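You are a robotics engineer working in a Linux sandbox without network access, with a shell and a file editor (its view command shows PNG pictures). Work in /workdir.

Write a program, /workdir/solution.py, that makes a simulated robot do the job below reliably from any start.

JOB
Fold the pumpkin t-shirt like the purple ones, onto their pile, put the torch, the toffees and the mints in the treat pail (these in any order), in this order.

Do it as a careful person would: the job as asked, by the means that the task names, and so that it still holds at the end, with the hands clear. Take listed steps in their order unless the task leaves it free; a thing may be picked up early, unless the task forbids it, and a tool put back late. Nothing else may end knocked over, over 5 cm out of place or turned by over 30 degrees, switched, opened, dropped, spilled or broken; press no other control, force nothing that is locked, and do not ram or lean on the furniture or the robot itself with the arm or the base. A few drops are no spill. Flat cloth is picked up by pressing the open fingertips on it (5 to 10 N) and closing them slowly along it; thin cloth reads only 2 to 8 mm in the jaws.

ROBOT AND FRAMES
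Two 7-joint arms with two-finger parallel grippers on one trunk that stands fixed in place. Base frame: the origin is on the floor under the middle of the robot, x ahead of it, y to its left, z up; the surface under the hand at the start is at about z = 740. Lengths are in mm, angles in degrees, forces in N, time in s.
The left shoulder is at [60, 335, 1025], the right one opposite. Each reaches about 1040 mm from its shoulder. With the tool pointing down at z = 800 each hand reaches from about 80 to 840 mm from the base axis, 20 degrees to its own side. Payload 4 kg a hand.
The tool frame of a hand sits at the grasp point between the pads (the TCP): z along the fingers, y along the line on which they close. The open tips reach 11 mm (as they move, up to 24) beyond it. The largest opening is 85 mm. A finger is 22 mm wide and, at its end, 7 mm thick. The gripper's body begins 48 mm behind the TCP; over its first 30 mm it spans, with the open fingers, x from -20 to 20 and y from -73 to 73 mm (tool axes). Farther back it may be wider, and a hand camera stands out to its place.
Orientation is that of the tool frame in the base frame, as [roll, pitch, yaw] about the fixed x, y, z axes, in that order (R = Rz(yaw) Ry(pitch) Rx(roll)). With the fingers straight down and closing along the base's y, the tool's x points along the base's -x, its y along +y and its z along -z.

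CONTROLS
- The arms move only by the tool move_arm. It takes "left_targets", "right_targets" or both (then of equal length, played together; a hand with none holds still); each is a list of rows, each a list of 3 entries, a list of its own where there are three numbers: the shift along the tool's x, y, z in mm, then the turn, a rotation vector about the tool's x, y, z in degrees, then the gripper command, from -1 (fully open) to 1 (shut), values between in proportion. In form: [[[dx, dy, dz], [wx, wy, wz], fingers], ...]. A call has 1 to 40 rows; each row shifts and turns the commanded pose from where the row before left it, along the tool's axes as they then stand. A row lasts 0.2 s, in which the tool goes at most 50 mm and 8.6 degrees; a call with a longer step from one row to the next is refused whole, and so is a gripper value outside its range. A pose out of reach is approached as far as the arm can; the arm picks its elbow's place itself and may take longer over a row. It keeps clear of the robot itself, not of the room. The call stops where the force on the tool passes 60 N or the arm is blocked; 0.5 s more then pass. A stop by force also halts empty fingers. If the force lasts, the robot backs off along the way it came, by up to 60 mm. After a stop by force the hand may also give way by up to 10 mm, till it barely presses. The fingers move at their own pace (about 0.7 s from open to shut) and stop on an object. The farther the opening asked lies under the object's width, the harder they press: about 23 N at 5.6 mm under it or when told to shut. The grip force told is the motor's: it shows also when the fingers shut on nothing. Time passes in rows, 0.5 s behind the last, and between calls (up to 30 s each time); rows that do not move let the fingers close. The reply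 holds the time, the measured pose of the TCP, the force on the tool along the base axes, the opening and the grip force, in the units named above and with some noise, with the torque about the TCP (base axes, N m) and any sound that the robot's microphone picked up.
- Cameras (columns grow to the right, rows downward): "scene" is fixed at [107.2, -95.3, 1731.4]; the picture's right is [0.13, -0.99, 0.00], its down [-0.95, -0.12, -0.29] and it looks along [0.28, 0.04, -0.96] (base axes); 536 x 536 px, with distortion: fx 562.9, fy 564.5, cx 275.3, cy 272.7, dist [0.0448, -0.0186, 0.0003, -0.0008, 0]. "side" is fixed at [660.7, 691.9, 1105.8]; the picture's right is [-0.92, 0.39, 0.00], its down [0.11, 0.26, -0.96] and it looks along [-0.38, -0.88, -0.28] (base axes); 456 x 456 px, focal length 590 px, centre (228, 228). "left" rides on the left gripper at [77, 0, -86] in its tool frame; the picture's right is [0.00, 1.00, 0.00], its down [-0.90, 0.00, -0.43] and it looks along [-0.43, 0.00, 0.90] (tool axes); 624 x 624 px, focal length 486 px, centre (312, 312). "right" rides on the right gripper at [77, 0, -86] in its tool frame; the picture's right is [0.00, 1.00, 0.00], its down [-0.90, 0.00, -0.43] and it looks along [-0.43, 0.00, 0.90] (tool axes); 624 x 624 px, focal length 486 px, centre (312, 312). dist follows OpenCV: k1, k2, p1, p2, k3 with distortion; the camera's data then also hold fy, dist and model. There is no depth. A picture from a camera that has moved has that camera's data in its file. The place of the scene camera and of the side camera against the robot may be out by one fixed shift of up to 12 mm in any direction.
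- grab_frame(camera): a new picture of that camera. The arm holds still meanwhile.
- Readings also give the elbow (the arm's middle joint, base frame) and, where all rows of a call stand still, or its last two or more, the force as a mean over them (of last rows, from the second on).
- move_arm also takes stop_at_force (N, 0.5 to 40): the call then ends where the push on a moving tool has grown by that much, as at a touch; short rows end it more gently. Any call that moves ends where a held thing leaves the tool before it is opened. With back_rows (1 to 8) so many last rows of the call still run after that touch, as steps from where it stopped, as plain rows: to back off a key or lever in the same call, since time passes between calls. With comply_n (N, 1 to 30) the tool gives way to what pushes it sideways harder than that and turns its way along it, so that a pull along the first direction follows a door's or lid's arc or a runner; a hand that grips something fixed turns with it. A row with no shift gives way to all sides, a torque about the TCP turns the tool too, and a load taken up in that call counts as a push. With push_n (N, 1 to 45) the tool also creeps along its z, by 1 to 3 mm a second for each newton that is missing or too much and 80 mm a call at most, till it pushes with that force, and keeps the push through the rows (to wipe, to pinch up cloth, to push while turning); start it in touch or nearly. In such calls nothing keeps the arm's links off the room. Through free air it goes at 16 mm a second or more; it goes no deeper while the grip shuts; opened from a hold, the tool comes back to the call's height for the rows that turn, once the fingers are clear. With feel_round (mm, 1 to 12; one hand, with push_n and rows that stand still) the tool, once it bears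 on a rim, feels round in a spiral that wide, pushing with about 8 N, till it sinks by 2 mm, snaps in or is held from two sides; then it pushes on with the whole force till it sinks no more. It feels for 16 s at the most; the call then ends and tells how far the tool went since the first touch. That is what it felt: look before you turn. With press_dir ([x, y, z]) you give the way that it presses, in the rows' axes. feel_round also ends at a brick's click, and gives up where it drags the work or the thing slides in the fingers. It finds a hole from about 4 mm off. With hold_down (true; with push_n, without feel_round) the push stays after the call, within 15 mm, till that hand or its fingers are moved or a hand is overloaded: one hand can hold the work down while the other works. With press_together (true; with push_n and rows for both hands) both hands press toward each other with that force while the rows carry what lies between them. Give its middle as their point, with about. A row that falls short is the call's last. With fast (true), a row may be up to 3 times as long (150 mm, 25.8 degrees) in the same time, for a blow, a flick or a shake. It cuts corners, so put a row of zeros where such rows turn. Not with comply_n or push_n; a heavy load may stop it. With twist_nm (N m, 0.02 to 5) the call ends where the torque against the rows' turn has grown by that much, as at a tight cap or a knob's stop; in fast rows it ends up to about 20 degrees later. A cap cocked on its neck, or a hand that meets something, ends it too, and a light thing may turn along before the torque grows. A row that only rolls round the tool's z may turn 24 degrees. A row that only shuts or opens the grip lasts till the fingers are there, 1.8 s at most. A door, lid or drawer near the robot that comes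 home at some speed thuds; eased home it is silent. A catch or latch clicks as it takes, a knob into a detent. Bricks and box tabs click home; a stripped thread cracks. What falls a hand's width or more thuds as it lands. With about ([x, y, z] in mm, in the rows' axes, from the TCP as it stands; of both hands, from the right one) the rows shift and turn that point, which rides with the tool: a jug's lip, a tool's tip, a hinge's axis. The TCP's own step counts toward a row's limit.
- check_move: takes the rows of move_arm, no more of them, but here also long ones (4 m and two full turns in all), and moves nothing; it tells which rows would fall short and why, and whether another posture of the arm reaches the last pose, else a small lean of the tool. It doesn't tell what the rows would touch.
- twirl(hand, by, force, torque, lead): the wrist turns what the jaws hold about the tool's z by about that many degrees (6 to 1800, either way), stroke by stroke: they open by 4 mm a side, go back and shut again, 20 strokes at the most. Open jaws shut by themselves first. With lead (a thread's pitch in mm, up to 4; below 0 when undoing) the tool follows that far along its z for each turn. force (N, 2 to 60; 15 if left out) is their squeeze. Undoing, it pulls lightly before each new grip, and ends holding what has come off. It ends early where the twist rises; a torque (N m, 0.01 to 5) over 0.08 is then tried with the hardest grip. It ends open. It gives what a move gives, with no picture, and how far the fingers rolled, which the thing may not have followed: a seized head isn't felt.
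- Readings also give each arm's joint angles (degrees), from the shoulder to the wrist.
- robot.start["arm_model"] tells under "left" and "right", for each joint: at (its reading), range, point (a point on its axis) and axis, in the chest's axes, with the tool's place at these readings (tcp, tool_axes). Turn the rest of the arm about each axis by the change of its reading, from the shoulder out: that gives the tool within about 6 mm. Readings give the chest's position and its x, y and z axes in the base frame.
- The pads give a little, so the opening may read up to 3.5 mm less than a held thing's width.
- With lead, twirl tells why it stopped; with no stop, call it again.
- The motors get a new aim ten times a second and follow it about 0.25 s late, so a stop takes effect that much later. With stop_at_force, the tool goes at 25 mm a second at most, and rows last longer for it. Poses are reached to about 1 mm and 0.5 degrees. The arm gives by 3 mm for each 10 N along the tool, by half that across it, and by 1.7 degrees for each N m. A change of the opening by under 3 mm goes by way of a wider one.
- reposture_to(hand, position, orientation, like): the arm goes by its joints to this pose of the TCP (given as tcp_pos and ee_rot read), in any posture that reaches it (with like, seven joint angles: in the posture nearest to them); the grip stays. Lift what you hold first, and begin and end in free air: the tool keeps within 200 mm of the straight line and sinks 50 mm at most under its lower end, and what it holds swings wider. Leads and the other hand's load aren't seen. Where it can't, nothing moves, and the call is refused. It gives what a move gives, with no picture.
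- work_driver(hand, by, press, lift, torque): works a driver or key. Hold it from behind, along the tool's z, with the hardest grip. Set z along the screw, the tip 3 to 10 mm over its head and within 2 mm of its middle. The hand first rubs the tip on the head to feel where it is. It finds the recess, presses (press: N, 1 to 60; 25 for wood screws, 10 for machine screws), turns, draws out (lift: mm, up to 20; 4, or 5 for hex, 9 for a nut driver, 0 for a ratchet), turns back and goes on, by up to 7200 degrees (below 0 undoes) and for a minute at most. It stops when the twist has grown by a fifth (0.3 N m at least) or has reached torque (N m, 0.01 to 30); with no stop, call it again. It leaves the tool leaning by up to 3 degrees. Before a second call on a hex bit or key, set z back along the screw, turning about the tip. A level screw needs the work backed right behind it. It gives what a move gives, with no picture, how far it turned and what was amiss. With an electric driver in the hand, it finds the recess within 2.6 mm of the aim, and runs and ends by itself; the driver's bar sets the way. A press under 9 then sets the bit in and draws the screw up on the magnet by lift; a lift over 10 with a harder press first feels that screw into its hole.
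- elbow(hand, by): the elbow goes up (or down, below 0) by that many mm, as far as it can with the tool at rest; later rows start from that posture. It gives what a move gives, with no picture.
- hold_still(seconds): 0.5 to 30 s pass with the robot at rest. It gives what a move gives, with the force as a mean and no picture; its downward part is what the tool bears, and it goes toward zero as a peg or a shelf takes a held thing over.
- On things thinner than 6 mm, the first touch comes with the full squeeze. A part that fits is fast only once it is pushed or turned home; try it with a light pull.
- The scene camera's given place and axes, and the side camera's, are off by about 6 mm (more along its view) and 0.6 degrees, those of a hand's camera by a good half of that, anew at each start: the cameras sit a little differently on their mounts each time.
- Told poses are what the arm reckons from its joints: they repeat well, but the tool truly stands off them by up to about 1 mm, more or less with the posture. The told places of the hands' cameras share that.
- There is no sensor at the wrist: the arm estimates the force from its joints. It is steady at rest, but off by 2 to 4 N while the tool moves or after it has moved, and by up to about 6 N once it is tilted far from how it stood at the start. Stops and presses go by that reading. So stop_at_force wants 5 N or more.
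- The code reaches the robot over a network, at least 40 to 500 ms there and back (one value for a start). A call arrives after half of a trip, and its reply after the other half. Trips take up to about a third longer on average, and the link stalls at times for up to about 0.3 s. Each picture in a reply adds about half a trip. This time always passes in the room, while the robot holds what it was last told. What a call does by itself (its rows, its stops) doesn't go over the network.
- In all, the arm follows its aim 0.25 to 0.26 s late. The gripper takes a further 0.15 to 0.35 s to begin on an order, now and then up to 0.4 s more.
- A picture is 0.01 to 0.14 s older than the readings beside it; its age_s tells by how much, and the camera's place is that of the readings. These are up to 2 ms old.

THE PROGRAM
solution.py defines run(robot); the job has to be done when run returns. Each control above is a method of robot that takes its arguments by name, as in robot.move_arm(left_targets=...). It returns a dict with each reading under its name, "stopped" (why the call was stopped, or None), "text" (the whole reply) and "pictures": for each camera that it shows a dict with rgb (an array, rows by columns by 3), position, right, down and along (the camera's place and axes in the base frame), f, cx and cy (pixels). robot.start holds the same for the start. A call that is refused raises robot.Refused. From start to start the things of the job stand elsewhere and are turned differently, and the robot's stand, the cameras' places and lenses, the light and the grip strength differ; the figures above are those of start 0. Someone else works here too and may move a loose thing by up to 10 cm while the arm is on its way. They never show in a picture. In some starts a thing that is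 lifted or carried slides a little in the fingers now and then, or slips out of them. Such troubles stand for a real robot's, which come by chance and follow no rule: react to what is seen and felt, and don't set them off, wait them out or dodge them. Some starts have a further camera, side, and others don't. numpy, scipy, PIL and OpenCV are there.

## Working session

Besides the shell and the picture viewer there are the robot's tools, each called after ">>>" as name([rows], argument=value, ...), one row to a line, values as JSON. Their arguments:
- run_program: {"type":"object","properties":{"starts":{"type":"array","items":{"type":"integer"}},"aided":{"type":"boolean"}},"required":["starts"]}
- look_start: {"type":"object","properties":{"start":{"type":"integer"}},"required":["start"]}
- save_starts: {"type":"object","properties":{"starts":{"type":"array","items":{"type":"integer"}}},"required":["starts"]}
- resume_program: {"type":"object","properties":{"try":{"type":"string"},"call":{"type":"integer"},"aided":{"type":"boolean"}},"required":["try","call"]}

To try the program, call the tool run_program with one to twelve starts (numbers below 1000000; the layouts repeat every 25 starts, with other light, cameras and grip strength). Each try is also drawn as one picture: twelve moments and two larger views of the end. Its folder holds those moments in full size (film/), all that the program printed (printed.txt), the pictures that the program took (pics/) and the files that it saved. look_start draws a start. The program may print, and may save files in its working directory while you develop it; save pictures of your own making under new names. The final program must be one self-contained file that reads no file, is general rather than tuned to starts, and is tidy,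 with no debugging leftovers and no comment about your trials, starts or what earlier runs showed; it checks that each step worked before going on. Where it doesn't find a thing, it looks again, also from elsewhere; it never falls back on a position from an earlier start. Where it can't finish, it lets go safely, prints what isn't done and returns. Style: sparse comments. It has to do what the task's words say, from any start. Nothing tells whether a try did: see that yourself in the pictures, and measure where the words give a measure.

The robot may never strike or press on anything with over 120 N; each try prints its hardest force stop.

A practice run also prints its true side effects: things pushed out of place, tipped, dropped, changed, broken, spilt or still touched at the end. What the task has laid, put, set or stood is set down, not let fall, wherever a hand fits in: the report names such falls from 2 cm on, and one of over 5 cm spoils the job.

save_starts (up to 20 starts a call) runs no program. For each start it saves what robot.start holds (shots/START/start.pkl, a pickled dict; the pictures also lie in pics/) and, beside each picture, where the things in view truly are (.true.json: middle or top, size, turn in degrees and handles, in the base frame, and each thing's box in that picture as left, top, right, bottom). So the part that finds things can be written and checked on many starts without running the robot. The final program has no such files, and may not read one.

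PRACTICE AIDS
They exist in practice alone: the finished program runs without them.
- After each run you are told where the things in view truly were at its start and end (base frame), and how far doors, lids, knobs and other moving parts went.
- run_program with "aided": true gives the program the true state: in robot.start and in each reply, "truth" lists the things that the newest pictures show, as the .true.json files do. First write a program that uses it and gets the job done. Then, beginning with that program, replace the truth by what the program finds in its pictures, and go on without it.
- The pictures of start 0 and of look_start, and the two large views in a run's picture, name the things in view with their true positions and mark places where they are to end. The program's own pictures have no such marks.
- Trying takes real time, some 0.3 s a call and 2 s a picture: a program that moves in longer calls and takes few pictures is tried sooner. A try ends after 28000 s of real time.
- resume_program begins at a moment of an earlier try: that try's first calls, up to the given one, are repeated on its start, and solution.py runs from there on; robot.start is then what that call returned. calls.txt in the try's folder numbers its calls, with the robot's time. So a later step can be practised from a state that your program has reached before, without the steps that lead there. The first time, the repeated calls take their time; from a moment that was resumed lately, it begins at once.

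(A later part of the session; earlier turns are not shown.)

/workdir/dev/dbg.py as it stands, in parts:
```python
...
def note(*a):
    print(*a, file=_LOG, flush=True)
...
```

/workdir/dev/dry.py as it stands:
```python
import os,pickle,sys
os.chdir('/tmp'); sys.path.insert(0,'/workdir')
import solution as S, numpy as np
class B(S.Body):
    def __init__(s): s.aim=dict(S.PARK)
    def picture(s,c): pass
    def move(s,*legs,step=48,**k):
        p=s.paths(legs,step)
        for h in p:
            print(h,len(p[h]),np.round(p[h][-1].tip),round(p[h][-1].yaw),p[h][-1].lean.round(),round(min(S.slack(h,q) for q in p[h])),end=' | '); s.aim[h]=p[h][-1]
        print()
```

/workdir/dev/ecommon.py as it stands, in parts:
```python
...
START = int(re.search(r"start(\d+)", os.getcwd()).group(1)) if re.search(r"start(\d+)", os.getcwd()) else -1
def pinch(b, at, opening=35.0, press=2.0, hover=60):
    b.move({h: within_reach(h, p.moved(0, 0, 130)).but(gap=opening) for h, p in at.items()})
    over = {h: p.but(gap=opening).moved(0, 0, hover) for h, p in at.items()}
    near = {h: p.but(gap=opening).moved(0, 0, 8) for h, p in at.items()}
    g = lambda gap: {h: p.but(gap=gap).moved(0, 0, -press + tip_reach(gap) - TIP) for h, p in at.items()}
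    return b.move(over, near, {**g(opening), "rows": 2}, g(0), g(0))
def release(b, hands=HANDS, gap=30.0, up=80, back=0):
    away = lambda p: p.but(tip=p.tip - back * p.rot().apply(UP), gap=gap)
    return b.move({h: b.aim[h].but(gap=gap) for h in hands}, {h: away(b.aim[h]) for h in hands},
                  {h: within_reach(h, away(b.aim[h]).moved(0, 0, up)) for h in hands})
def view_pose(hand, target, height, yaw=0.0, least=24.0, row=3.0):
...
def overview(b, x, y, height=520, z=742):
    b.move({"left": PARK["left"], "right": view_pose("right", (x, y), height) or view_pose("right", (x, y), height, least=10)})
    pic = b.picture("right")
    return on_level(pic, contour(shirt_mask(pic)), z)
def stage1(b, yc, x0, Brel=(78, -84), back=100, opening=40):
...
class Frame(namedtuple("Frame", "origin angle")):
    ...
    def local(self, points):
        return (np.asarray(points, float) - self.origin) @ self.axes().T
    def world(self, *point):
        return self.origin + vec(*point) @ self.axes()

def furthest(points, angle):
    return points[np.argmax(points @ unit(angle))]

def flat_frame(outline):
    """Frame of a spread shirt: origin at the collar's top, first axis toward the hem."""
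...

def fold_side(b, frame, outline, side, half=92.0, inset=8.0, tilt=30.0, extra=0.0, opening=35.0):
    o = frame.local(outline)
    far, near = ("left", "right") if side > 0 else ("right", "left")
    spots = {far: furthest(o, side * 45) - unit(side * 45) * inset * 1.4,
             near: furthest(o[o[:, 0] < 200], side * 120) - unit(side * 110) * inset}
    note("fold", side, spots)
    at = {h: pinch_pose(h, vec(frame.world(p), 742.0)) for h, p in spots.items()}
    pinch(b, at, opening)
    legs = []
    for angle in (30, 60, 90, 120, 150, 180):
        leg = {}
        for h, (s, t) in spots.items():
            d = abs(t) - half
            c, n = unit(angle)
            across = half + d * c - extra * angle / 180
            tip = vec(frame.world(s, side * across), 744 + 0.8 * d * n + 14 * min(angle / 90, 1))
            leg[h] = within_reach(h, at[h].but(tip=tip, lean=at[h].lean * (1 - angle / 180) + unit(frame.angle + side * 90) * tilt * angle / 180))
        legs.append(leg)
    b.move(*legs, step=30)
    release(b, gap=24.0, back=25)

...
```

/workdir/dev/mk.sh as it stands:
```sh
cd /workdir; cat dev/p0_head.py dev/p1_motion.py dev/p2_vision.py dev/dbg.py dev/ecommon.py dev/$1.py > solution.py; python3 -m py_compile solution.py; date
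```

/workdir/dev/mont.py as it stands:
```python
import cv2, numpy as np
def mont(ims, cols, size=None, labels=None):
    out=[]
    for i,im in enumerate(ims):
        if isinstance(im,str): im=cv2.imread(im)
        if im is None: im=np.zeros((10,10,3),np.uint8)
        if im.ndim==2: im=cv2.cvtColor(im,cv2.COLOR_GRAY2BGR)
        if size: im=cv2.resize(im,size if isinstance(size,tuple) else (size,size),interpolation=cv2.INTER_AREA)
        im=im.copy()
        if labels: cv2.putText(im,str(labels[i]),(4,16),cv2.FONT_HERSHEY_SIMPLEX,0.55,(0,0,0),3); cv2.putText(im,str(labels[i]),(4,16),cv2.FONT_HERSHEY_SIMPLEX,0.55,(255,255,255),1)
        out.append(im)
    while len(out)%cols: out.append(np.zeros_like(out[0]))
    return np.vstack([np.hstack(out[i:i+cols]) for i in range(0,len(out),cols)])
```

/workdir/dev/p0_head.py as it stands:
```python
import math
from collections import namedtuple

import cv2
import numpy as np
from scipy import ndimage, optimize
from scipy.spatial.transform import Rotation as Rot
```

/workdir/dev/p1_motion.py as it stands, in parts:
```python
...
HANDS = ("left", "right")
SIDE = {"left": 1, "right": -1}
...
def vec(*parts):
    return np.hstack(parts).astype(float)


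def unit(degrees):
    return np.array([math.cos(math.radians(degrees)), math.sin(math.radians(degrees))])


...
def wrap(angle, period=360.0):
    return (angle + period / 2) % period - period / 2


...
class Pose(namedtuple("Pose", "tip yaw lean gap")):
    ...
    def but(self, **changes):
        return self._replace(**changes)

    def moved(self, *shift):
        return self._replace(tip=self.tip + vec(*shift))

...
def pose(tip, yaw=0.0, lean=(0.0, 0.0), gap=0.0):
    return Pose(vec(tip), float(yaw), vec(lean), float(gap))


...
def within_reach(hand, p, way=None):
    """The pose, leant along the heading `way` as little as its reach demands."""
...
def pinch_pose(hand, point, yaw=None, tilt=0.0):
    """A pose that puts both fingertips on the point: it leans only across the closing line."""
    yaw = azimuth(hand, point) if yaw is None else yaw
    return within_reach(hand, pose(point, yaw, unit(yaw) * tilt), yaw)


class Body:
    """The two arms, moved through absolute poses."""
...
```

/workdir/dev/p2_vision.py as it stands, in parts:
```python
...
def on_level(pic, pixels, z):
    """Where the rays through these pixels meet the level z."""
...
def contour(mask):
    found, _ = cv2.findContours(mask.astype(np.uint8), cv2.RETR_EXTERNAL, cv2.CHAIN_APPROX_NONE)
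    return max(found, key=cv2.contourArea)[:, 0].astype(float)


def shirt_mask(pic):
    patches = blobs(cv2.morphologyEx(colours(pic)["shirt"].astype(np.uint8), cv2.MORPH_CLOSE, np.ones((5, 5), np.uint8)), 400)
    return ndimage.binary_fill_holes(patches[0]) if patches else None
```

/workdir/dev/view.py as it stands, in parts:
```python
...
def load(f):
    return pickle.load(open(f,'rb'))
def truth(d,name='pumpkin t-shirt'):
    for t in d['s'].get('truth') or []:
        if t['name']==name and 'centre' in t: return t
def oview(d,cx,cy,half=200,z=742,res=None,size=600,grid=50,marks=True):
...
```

View /workdir/viz/m.png

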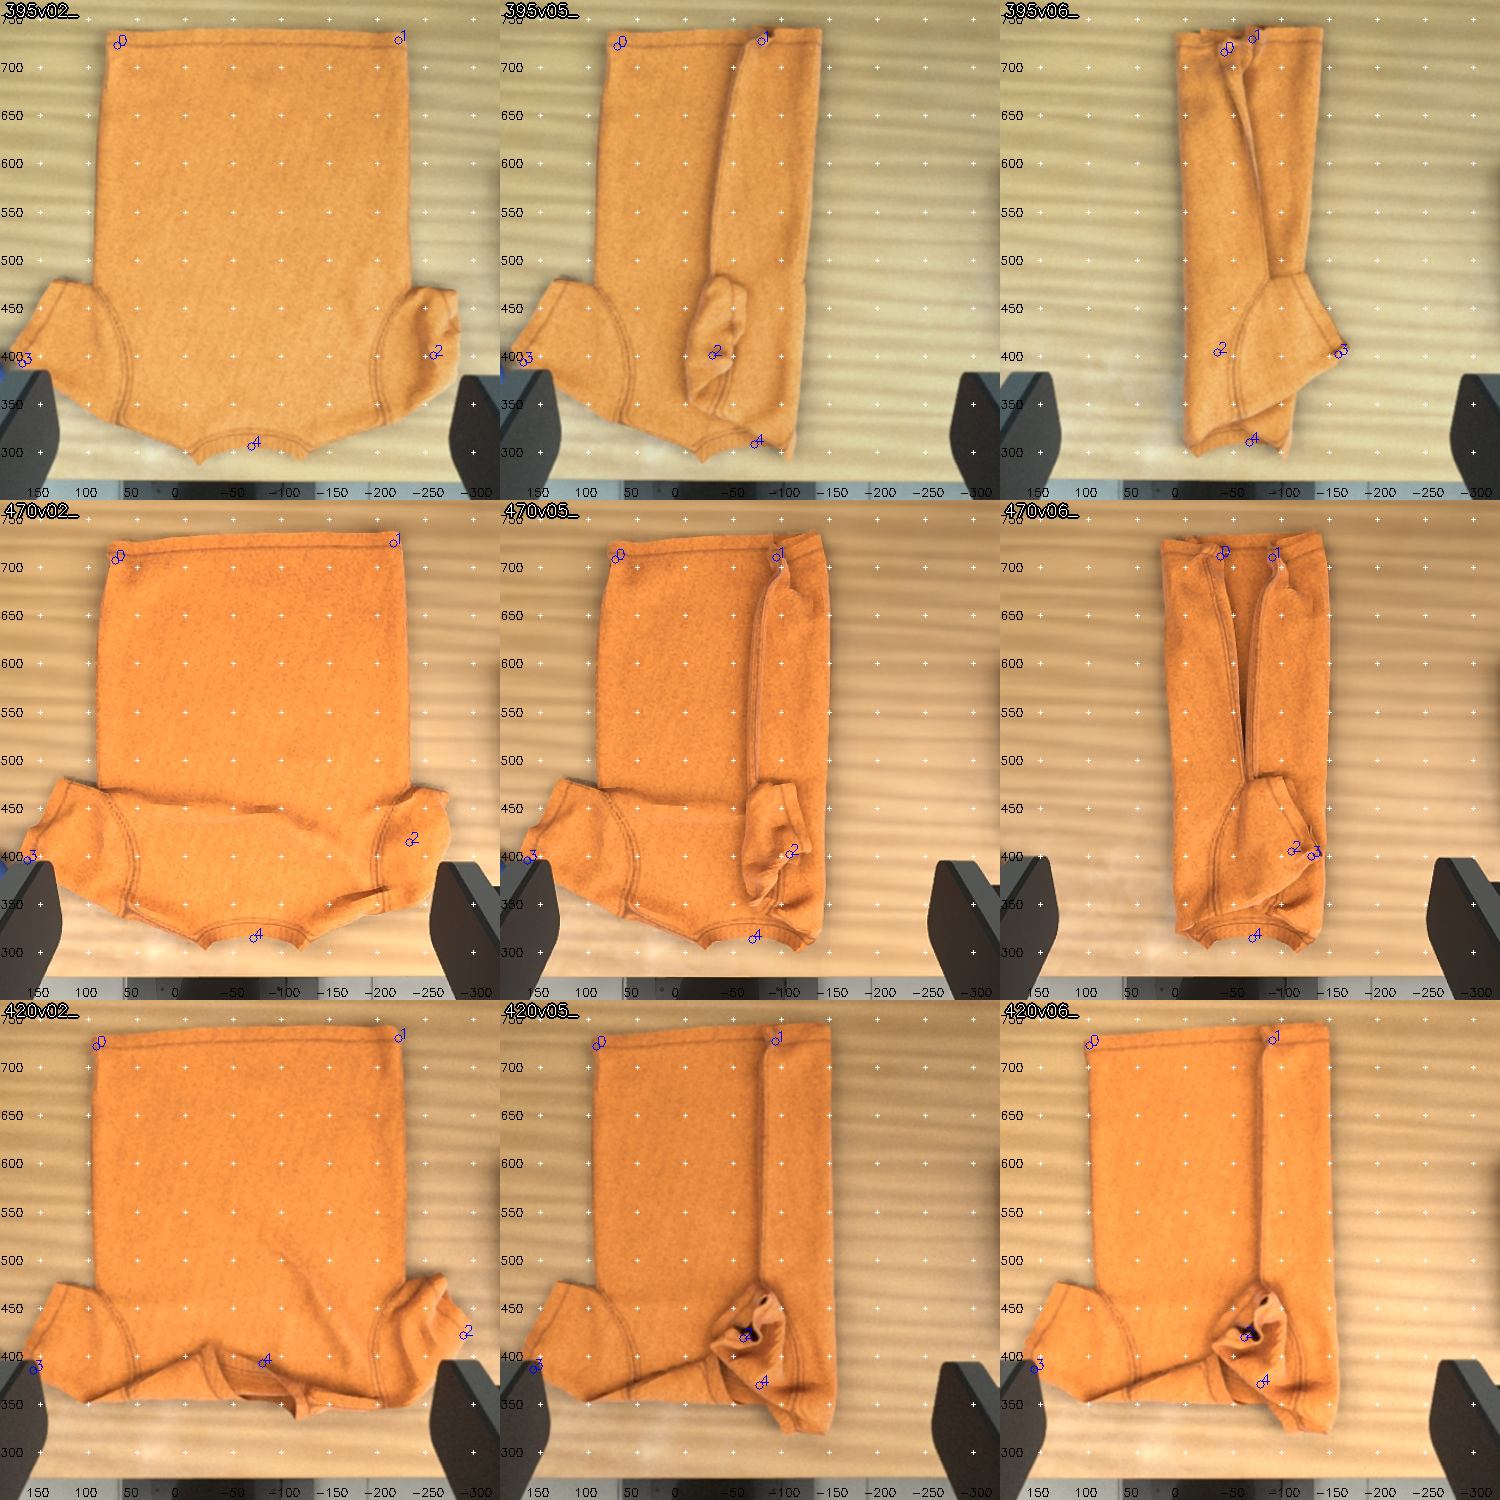

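```bash
cd /workdir; python3 - <<'E'
import sys; sys.path.insert(0,'/workdir/dev')
from view import *
ims=[];lab=[]
for s in (220,245,270,295,320,345,370,395,420,445,470,495):
    d=load(glob.glob(f'/workdir/runs/012_start{s}/v02*')[0]); t=truth(d)
    for y,k in ((110,3),(-245,2)):
        ims.append(oview(d,410,y,105,size=280,grid=0)); lab.append(f"{s} z{t['own_corners'][k][2]:.0f} top{t['top_z']:.0f}")
cv2.imwrite('/workdir/viz/m.png',mont(ims,6,280,lab))
E
```

```text
(no output)
```

View /workdir/viz/m.png

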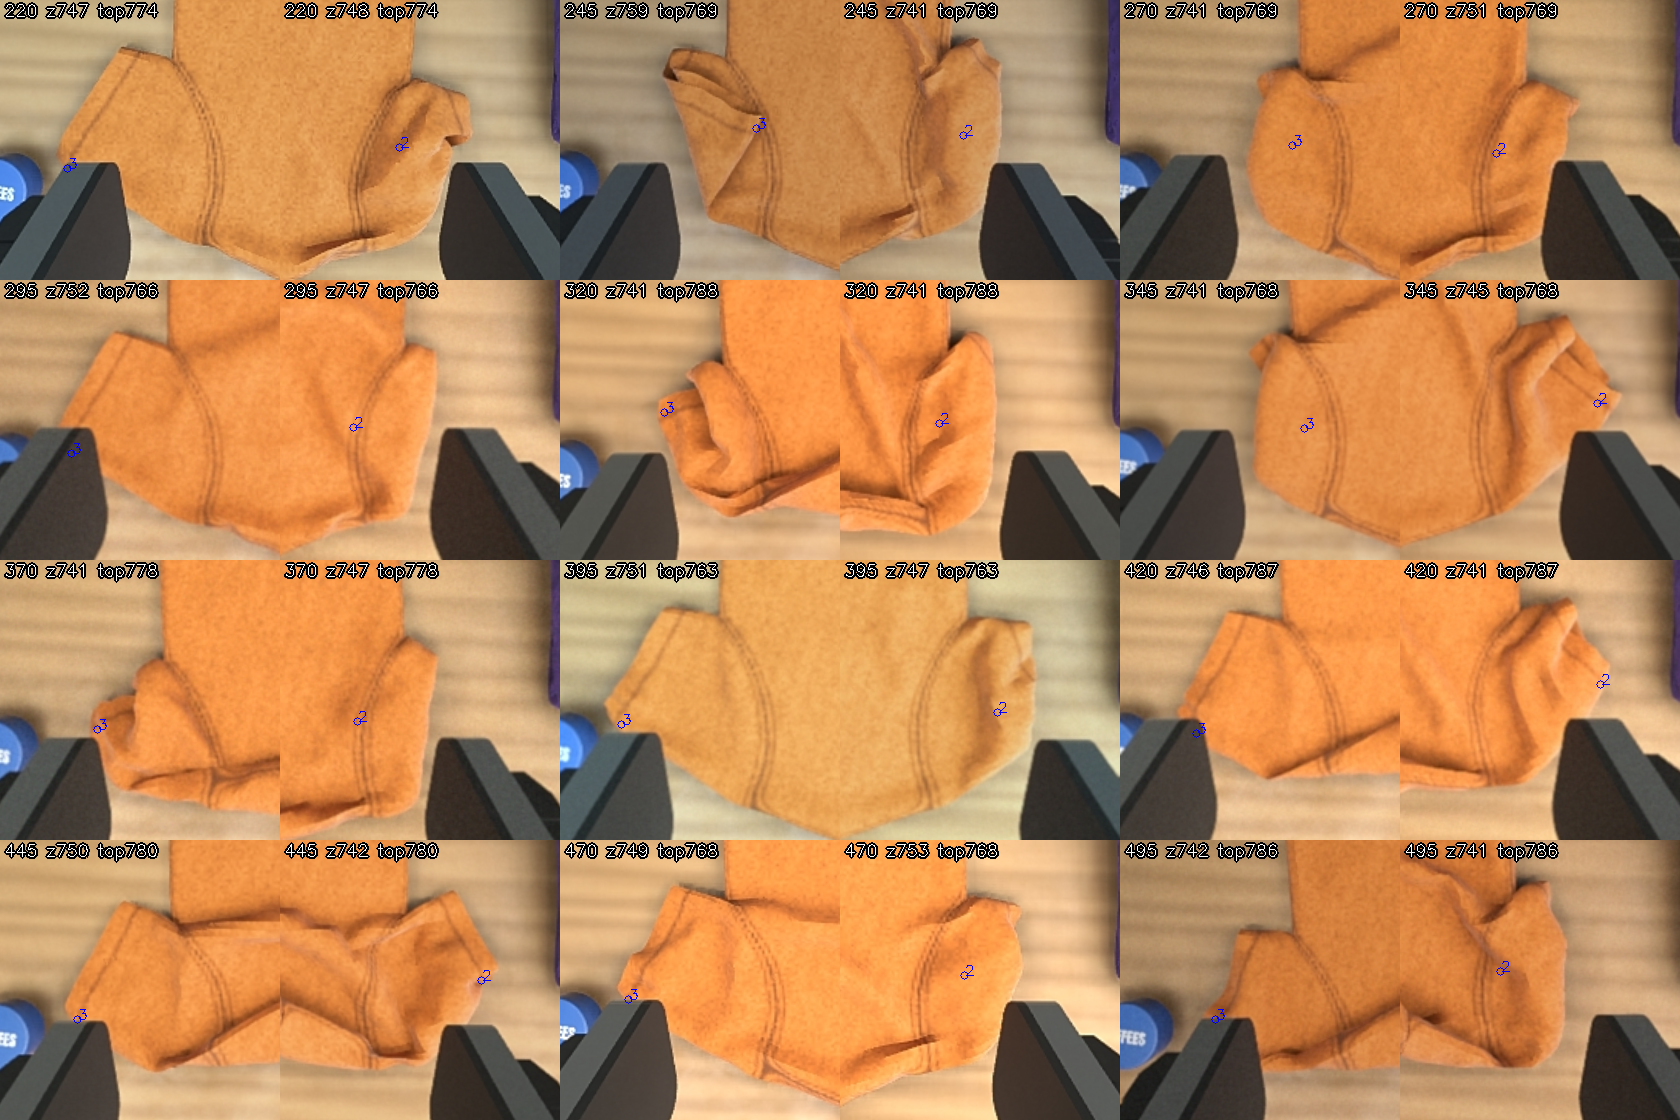

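```bash
cd /workdir; python3 - <<'E'
import sys; sys.path.insert(0,'/workdir/dev')
from view import *
ims=[];lab=[]
for s in (470,420,320):
    d=load(glob.glob(f'/workdir/runs/012_start{s}/v07*')[0]); t=truth(d)
    ims.append(oview(d,630,-68,170,size=500,z=755)); lab.append(f"{s} top{t['top_z']:.0f}")
for s in (470,):
    for f in sorted(glob.glob(f'/workdir/runs/012_start{s}/film/*'))[-3:]:
        ims.append(cv2.imread(f)); lab.append(f[-12:])
cv2.imwrite('/workdir/viz/m.png',mont(ims,3,500,lab))
E
```

```text
(no output)
```

View /workdir/viz/m.png

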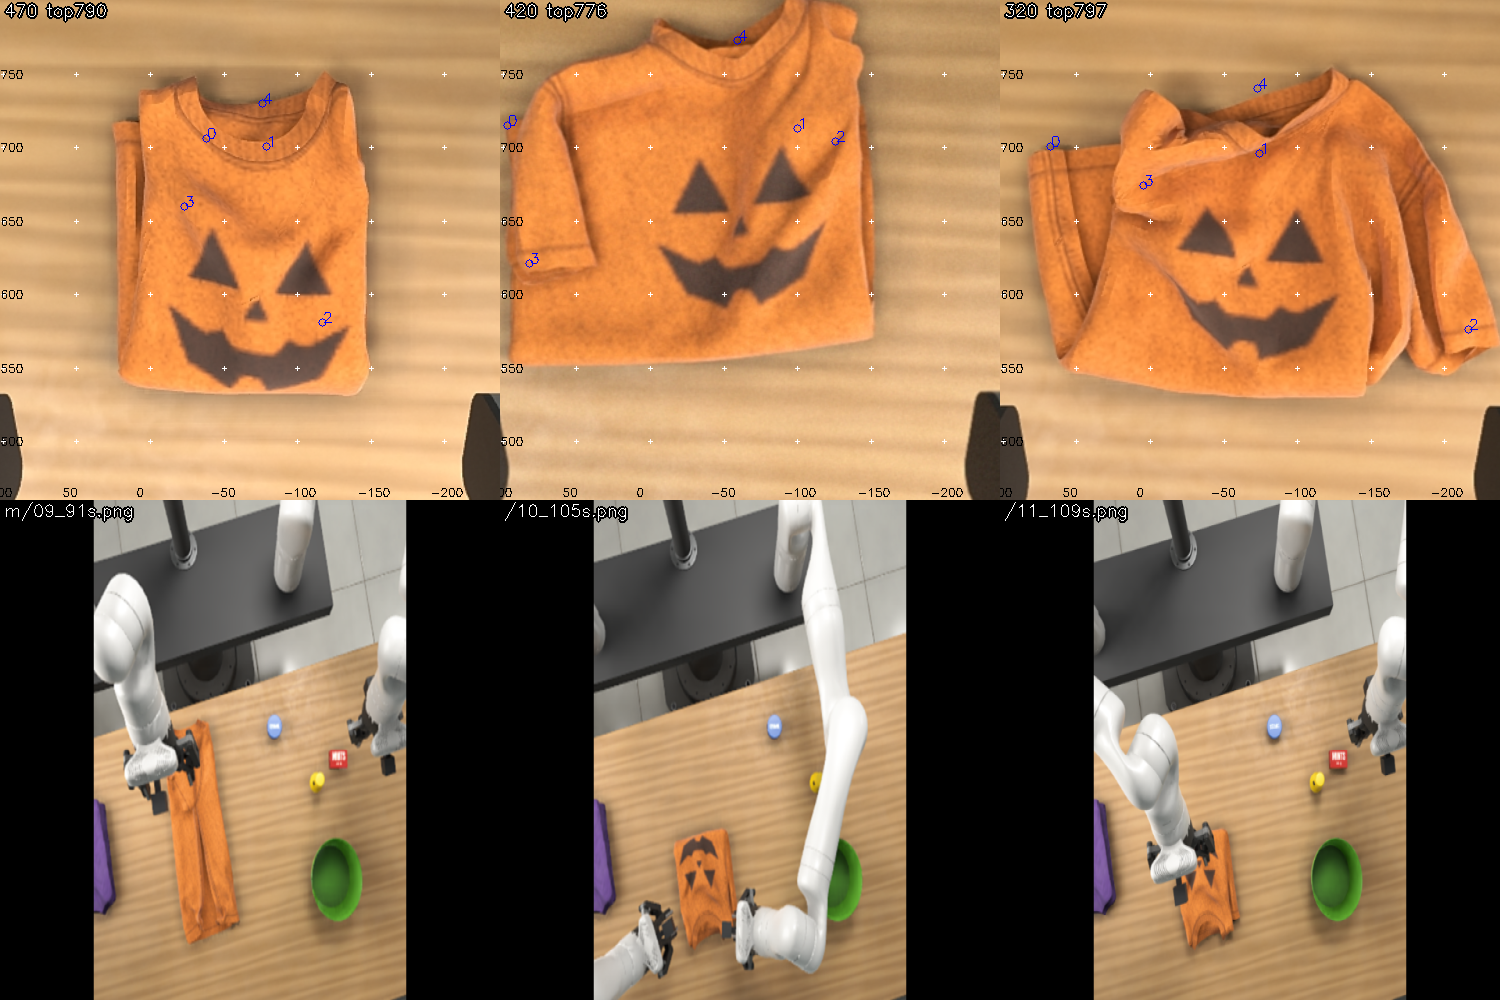

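View /workdir/runs/012_start470/film.png

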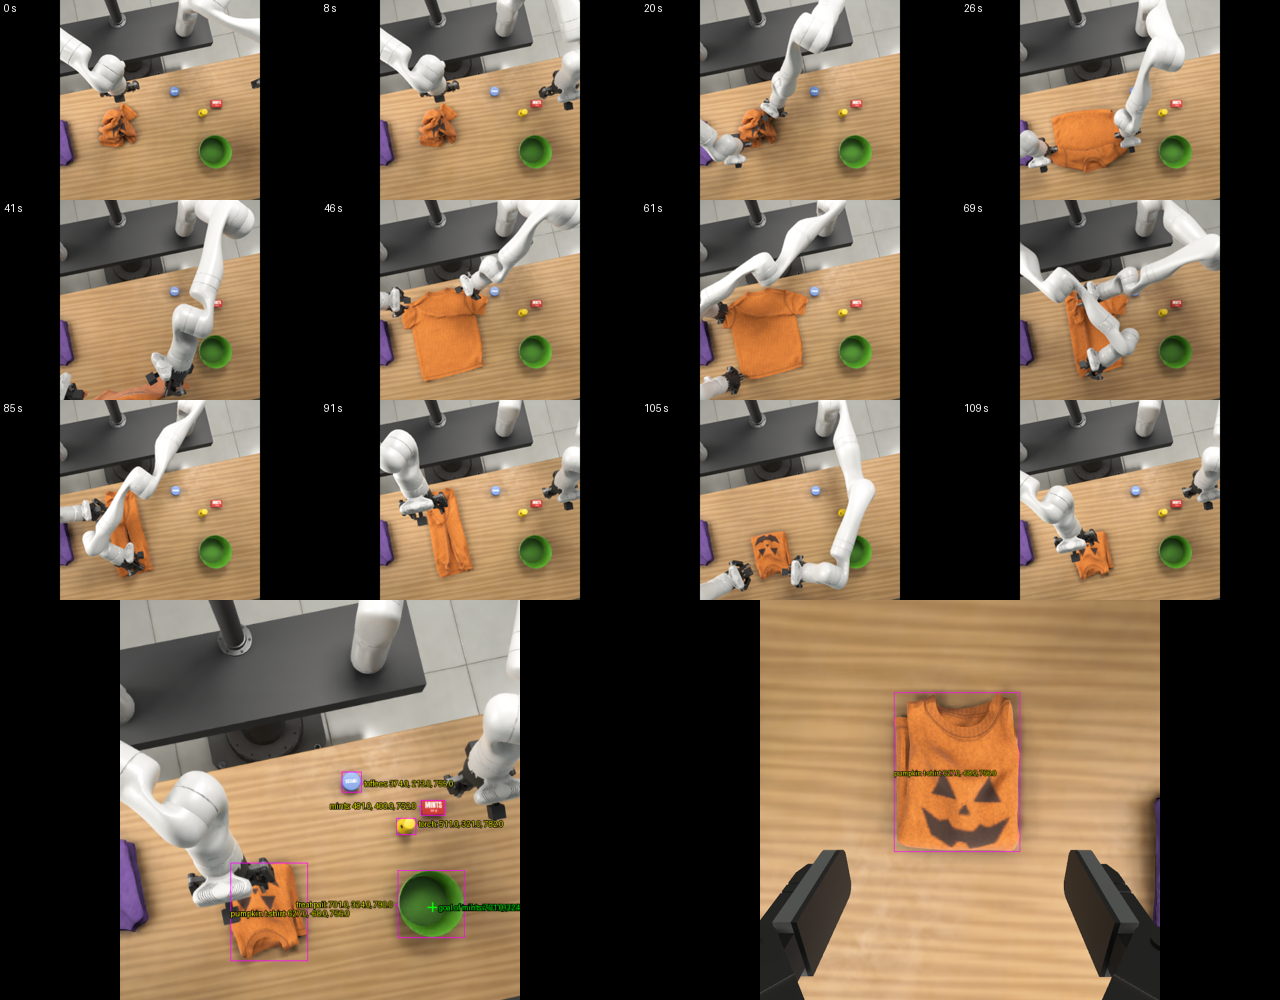

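```bash
cd /workdir; python3 - <<'E'
s=open('dev/ecommon.py').read()
s=s[:s.index('def fold_side(')]
s=s.replace("row=3.0","row=9.0")
s+='''
def stage2(b, o, yc, x0, w=128, narrow=None):
    neck = vec(truth(b)["neck"][:2])
    at = {}
    for h in HANDS:
        near = o[abs(o[:, 1] - (neck[1] + SIDE[h] * w)) < 3]
        p = near[np.argmax(near[:, 0])] - vec(5, 0)
        at[h] = pinch_pose(h, vec(p, 742.5), -SIDE[h] * 75, 25)
    pinch(b, at, opening=35)
    both = lambda x, z, lean, w=w - 1, inward=20: {h: within_reach(h, pose((x, yc + SIDE[h] * w, z), -SIDE[h] * 80, (lean, -SIDE[h] * inward)), 0) for h in HANDS}
    b.move({h: b.aim[h].moved(0, 0, 80) for h in HANDS}, both(x0 + 490, 1160, 40))
    if narrow:
        b.move(both(x0 + 460, 1130, 38), both(x0 + 190, 870, 15), both(x0 + 100, 780, 5, narrow, 26), both(x0 + 85, 760, 2, narrow, 26), both(x0 + 65, 752, 0), step=45)
    else:
        b.move(both(x0 + 460, 1130, 38), both(x0 + 140, 800, 5), both(x0 + 65, 752, 0), step=45)
    release(b)

def untuck(b, frame, outline, mode):
    o = frame.local(outline)
    o = o[o[:, 0] < 200]
    spots = {}
    for h in HANDS:
        s = SIDE[h]
        if s * furthest(o, s * 110)[1] < 222:
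            a = 135 if mode < 2 else 105
            spots[h] = furthest(o, s * a) - unit(s * a) * 4
    note("untuck", spots)
    if not spots:
        return False
    at = {h: pinch_pose(h, vec(frame.world(p), 742.0), frame.angle + SIDE[h] * 90) for h, p in spots.items()}
    pinch(b, at, 30)
    go = lambda ds, dt, z: {h: within_reach(h, at[h].but(tip=vec(frame.world(p + vec(ds, SIDE[h] * dt)), z))) for h, p in spots.items()}
    legs = [[go(0, -15, 820), go(-5, -60, 760)],
            [go(0, -15, 820), go(-5, -60, 762), go(0, 0, 756)],
            [go(0, -10, 815), go(-5, 15, 790)]][mode]
    b.move(*legs, step=30)
    release(b, list(spots), gap=30)
    return True

def pull_sleeves(b, frame, outline):
    o = frame.local(outline)
    o = o[o[:, 0] < 200]
    spots = {h: furthest(o, SIDE[h] * 105) - unit(SIDE[h] * 105) * 6 for h in HANDS}
    note("pull", spots)
    at = {h: pinch_pose(h, vec(frame.world(p), 742.0), frame.angle + SIDE[h] * 90) for h, p in spots.items()}
    pinch(b, at, 30)
    goal = {h: p + np.clip(vec(100, SIDE[h] * 236) - p, -45, 45) for h, p in spots.items()}
    go = lambda k, z: {h: within_reach(h, at[h].but(tip=vec(frame.world(p + k * (goal[h] - p)), z))) for h, p in spots.items()}
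    b.move(go(0.2, 765), go(1, 752), step=25)
    release(b, gap=30)

def fold_side(b, frame, outline, side, hem=99.0, top=110.0, inset=4.0, tilt=45.0, opening=30.0, arc=0.6):
    o = frame.local(outline)
    far, near = ("left", "right") if side > 0 else ("right", "left")
    out = frame.angle + side * 90
    spots = {far: furthest(o[abs(o[:, 0] - o[:, 0].max() + 30) < 3], side * 90), near: furthest(o[o[:, 0] < 200], side * 112)}
    note("fold", side, spots)
    at = {h: pinch_pose(h, vec(frame.world(p - vec(0, side * inset)), 742.0), out) for h, p in spots.items()}
    pinch(b, at, opening)
    legs = []
    for angle in (30, 60, 90, 120, 150, 180):
        leg = {}
        for h, (s, t) in spots.items():
            half = hem if h == far else top
            d = abs(t) - 8 - half
            c, n = unit(angle)
            tip = vec(frame.world(s, side * (half + d * c)), 744 + arc * d * n + 14 * min(angle / 90, 1))
            leg[h] = within_reach(h, at[h].but(tip=tip, lean=at[h].lean * (1 - angle / 180) + unit(out) * tilt * angle / 180))
        legs.append(leg)
    b.move(*legs, step=30)
    release(b, gap=28.0, back=25)

def fold_half(b, frame, outline, over=14.0, inset=6, margin=14):
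    o = frame.local(outline)
    end = o[:, 0].max()
    span = lambda a, z: [furthest(o[(o[:, 0] > a) & (o[:, 0] < z)], s * 90)[1] for s in (1, -1)]
    top, hem = span(0, 45), span(end - 60, end)
    shift = np.mean(hem) - np.mean(top)
    length = (end + over) / 2
    spots = {h: furthest(o[(abs(o[:, 1] - t) < 3)], 180) + vec(inset, 0) for h, t in zip(HANDS, (top[0] - margin, top[1] + margin))}
    note("half", spots)
    note("spans", top, hem, end)
    at = {h: pinch_pose(h, vec(frame.world(p), 744.5), frame.angle - SIDE[h] * 100, 27) for h, p in spots.items()}
    pinch(b, at)
    legs = []
    for angle in (20, 45, 70, 95, 120, 145, 165, 180):
        leg = {}
        for h, (s, t) in spots.items():
            d = length - s
            c, n = unit(angle)
            tip = vec(frame.world(length - d * c - 15 * angle / 180, t + shift * angle / 180), 746 + 0.75 * d * n + 16 * min(angle / 90, 1))
            leg[h] = within_reach(h, at[h].but(tip=tip), frame.angle)
        legs.append(leg)
    b.move(*legs, step=40)
    release(b, gap=26.0, back=25)

def box_of(outline):
    (cx, cy), (a, c), angle = cv2.minAreaRect(outline.astype(np.float32))
    f = Frame(vec(cx, cy), wrap(angle, 90))
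    return f, np.ptp(f.local(outline), axis=0)

def transfer(b, outline, pile, mode):
    f, size = box_of(outline)
    note("packet", f, size)
    h = "right"
    L, W = size
    if mode in (0, 1):
        yaw = 90
        at = pinch_pose(h, vec(f.world(-L / 2 + 12, 0), 748.0), f.angle + yaw)
        pinch(b, {h: at}, 48)
        P = lambda s, z, lean: {h: within_reach(h, pose(vec(pile.world(s, 0), z), pile.angle + yaw, unit(pile.angle) * lean), pile.angle)}
        if mode == 0:
            b.move({h: at.but(tip=vec(f.world(-L / 2 + 40, 0), 850))}, {h: within_reach(h, at.but(tip=vec(f.world(L / 2 - 40, 0), 1030)))}, P(L / 2 + 15, 1030, 0), step=35)
            b.picture("side")
            b.move(P(L / 2 + 5, 782 + L - 20, 0), P(-L / 2 + 60, 830, 15), P(-L / 2 + 18, 797, 20), step=30)
        else:
            b.move({h: at.moved(0, 0, 60)}, {h: within_reach(h, at.but(tip=vec(f.world(L / 2 + 30, -80), 900)))}, P(L / 2 + 90, 900, 0), step=35)
            b.picture("side")
            b.move(P(L / 2, 850, 10), P(-L / 2 + 60, 815, 20), P(-L / 2 + 18, 797, 20), step=30)
    else:
        at = pinch_pose(h, vec(f.world(0, -W / 2 + 10), 746.0), f.angle)
        pinch(b, {h: at}, 48)
        P = lambda t, z, lean: {h: within_reach(h, pose(vec(pile.world(0, t), z), pile.angle, unit(pile.angle + 90) * lean))}
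        b.move({h: at.moved(0, 0, 60)}, P(W / 2 + 40, 850, 20), P(W / 2 - 40, 850, 25), step=30)
        b.picture("side")
        b.move(P(-W / 2 + 60, 820, 30), P(-W / 2 + 16, 797, 30), step=30)
    release(b, [h], gap=40.0, back=25)
'''
open('dev/ecommon.py','w').write(s)
E
cat > dev/e9.py <<'E'
def run(robot):
    V = START // 25 - 20
    b = Body(robot)
    yc = -72; x0 = 290
    stage1(b, yc, x0)
    o = overview(b, x0 + 280, yc)
    stage2(b, o, yc, x0, narrow=82 if V < 4 else None)
    look = lambda z=742: overview(b, x0 + 220, yc, 620, z)
    o = look()
    f = flat_frame(o)
    if untuck(b, f, o, V % 3):
        o = look()
        if V % 3 == 0:
            pull_sleeves(b, f, o)
            o = look()
    f = flat_frame(o)
    fold_side(b, f, o, -1, arc=[0.6, 0.4][V % 2])
    o = look()
    fold_side(b, f, o, 1, arc=[0.6, 0.4][V % 2])
    o = look(746)
    fold_half(b, f, o)
    o = overview(b, x0 + 340, yc, 450, z=755)
    transfer(b, o, Frame(vec(516, -432), -3.0), [0, 1, 2, 0][V % 4])
    overview(b, 516, -432, 450)
E
sh dev/mk.sh e9
cat > /tmp/t.py <<'E'
exec(open('/workdir/dev/dry.py').read())
def ol(f,z=742):
    d=pickle.load(open('/workdir/runs/'+f,'rb')); b.state=d['s']; pic=d['pic']; return S.on_level(pic,S.contour(S.shirt_mask(pic)),z)
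b=B()
o=ol('012_start270/v01_right.pkl'); S.stage2(b,o,-72,290,narrow=82)
o=ol('012_start270/v02_right.pkl'); f=S.flat_frame(o); print(f)
for m in range(3): S.untuck(b,f,o,m)
S.pull_sleeves(b,f,o); print()
S.fold_side(b,f,o,-1);S.fold_side(b,f,o,1); print()
o=ol('012_start470/v06_right.pkl'); S.fold_half(b,f,o)
o=ol('012_start470/v07_right.pkl',755)
for m in range(3): print(m); S.transfer(b,o,S.Frame(S.vec(516,-432),-3.0),m)
print(S.view_pose('right',(510,-72),620),S.view_pose('right',(630,-72),450),S.view_pose('right',(516,-432),450))
E
python3 /tmp/t.py
```

```text
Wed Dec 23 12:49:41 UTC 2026
left 11 [667.  69. 872.] -75 [  6. -24.] 118 | right 11 [ 671. -184.  872.] 75 [ 6. 24.] 128 | 
left 8 [667.  69. 741.] -75 [  6. -24.] 126 | right 8 [ 671. -184.  741.] 75 [ 6. 24.] 136 | 
left 10 [ 780.   55. 1160.] -80 [ 40. -20.] 67 | right 10 [ 780. -199. 1160.] 80 [40. 20.] 90 | 
left 16 [355.  55. 752.] -80 [  0. -20.] 71 | right 16 [ 355. -199.  752.] 80 [ 0. 20.] 29 | 
left 4 [355.  55. 832.] -80 [  0. -20.] 71 | right 4 [ 355. -199.  832.] 80 [ 0. 20.] 29 | 
Frame(origin=array([285.50549888, -74.37353604]), angle=-0.15964089417008673)
left 22 [350.  99. 872.] 90 [0. 0.] 92 | right 22 [ 349. -246.  872.] -90 [0. 0.] 51 | 
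left 8 [350.  99. 740.] 90 [0. 0.] 107 | right 8 [ 349. -246.  740.] -90 [0. 0.] 36 | 
left 6 [345.  39. 760.] 90 [0. 0.] 115 | right 6 [ 344. -186.  760.] -90 [0. 0.] 43 | 
left 4 [345.  39. 840.] 90 [0. 0.] 146 | right 4 [ 344. -186.  840.] -90 [0. 0.] 58 | 
left 2 [350.  99. 872.] 90 [0. 0.] 145 | right 2 [ 349. -246.  872.] -90 [0. 0.] 81 | 
left 8 [350.  99. 740.] 90 [0. 0.] 107 | right 8 [ 349. -246.  740.] -90 [0. 0.] 36 | 
left 9 [350.  99. 756.] 90 [0. 0.] 109 | right 9 [ 349. -246.  756.] -90 [0. 0.] 39 | 
left 4 [350.  99. 836.] 90 [0. 0.] 109 | right 4 [ 349. -246.  836.] -90 [0. 0.] 39 | 
left 2 [387. 115. 872.] 90 [0. 0.] 147 | right 2 [ 347. -245.  872.] -90 [0. 0.] 73 | 
left 8 [387. 115. 740.] 90 [0. 0.] 127 | right 8 [ 347. -245.  740.] -90 [0. 0.] 35 | 
left 5 [382. 130. 790.] 90 [0. 0.] 124 | right 5 [ 342. -260.  790.] -90 [0. 0.] 38 | 
left 4 [382. 130. 870.] 90 [0. 0.] 124 | right 4 [ 342. -260.  870.] -90 [0. 0.] 38 | 
left 1 [387. 113. 872.] 90 [0. 0.] 165 | right 1 [ 348. -243.  872.] -90 [0. 0.] 82 | 
left 8 [387. 113. 740.] 90 [0. 0.] 128 | right 8 [ 348. -243.  740.] -90 [0. 0.] 36 | 
left 4 [386. 158. 752.] 90 [0. 0.] 106 | right 4 [ 385. -288.  752.] -90 [0. 0.] 40 | 
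left 4 [386. 158. 832.] 90 [0. 0.] 106 | right 4 [ 385. -288.  832.] -90 [0. 0.] 64 | 

left 24 [ 346. -245.  872.] -90 [0. 0.] 50 | right 24 [ 688. -231.  872.] -90 [0. 0.] 60 | 
left 8 [ 346. -245.  740.] -90 [0. 0.] 59 | right 8 [ 688. -231.  740.] -90 [0. 0.] 69 | 
left 8 [ 346. -128.  758.] -90 [ -0. -45.] 97 | right 8 [ 688. -122.  758.] -90 [ 12. -41.] 10 | 
left 4 [ 346. -110.  856.] -90 [ -0. -45.] 86 | right 4 [ 684. -106.  856.] -90 [ 14. -40.] 4 | 
left 24 [689.  71. 872.] 90 [0. 0.] 17 | right 24 [367. 110. 872.] 90 [0. 0.] 19 | 
left 8 [689.  71. 740.] 90 [0. 0.] 25 | right 8 [367. 110. 740.] 90 [0. 0.] 159 | 
left 11 [688. -20. 758.] 90 [26. 30.] 11 | right 11 [367. -35. 758.] 90 [ 0. 45.] 44 | 
left 4 [678. -32. 857.] 90 [28. 29.] 9 | right 4 [367. -52. 856.] 90 [ 0. 45.] 40 | 

left 26 [320.  -6. 874.] -100 [ -5. -27.] 29 | right 26 [ 313. -125.  874.] 100 [-5. 27.] 46 | 
left 8 [320.  -6. 743.] -100 [ -5. -27.] 75 | right 8 [ 313. -125.  743.] 100 [-5. 27.] 16 | 
left 19 [703.  -2. 762.] -100 [ -5. -27.] 25 | right 19 [ 710. -121.  762.] 100 [-5. 27.] 24 | 
left 4 [705.   9. 864.] -100 [ -5. -27.] 14 | right 4 [ 712. -132.  864.] 100 [-5. 27.] 29 | 
0
right 4 [547. -65. 878.] 91 [0. 0.] 64 | 
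right 8 [547. -65. 746.] 91 [0. 0.] 144 | 
right 22 [ 638. -438. 1030.] 87 [0. 0.] 22 | 
right 12 [ 427. -427.  797.] 87 [20. -1.] 11 | 
right 4 [ 419. -427.  900.] 87 [20. -1.] 11 | 
1
right 9 [547. -65. 878.] 91 [0. 0.] 65 | 
right 8 [547. -65. 746.] 91 [0. 0.] 144 | 
right 19 [ 713. -442.  900.] 87 [0. 0.] 18 | 
right 12 [ 427. -427.  797.] 87 [20. -1.] 11 | 
right 4 [ 419. -427.  900.] 87 [20. -1.] 11 | 
2
right 12 [ 644. -139.  876.] 1 [0. 0.] 68 | 
right 8 [ 644. -139.  744.] 1 [0. 0.] 88 | 
right 14 [ 518. -386.  850.] -3 [ 1. 25.] 95 | 
right 5 [ 512. -502.  797.] -3 [ 2. 30.] 126 | 
right 4 [ 512. -514.  899.] -3 [ 2. 30.] 86 | 
Pose(tip=array([ 402.773482  ,  -72.        , 1228.19127814]), yaw=0.0, lean=array([24.,  0.]), gap=85.0) Pose(tip=array([ 545.15440659,  -72.        , 1058.19127814]), yaw=0.0, lean=array([24.,  0.]), gap=85.0) Pose(tip=array([ 431.15440659, -432.        , 1058.19127814]), yaw=0.0, lean=array([24.,  0.]), gap=85.0)
```

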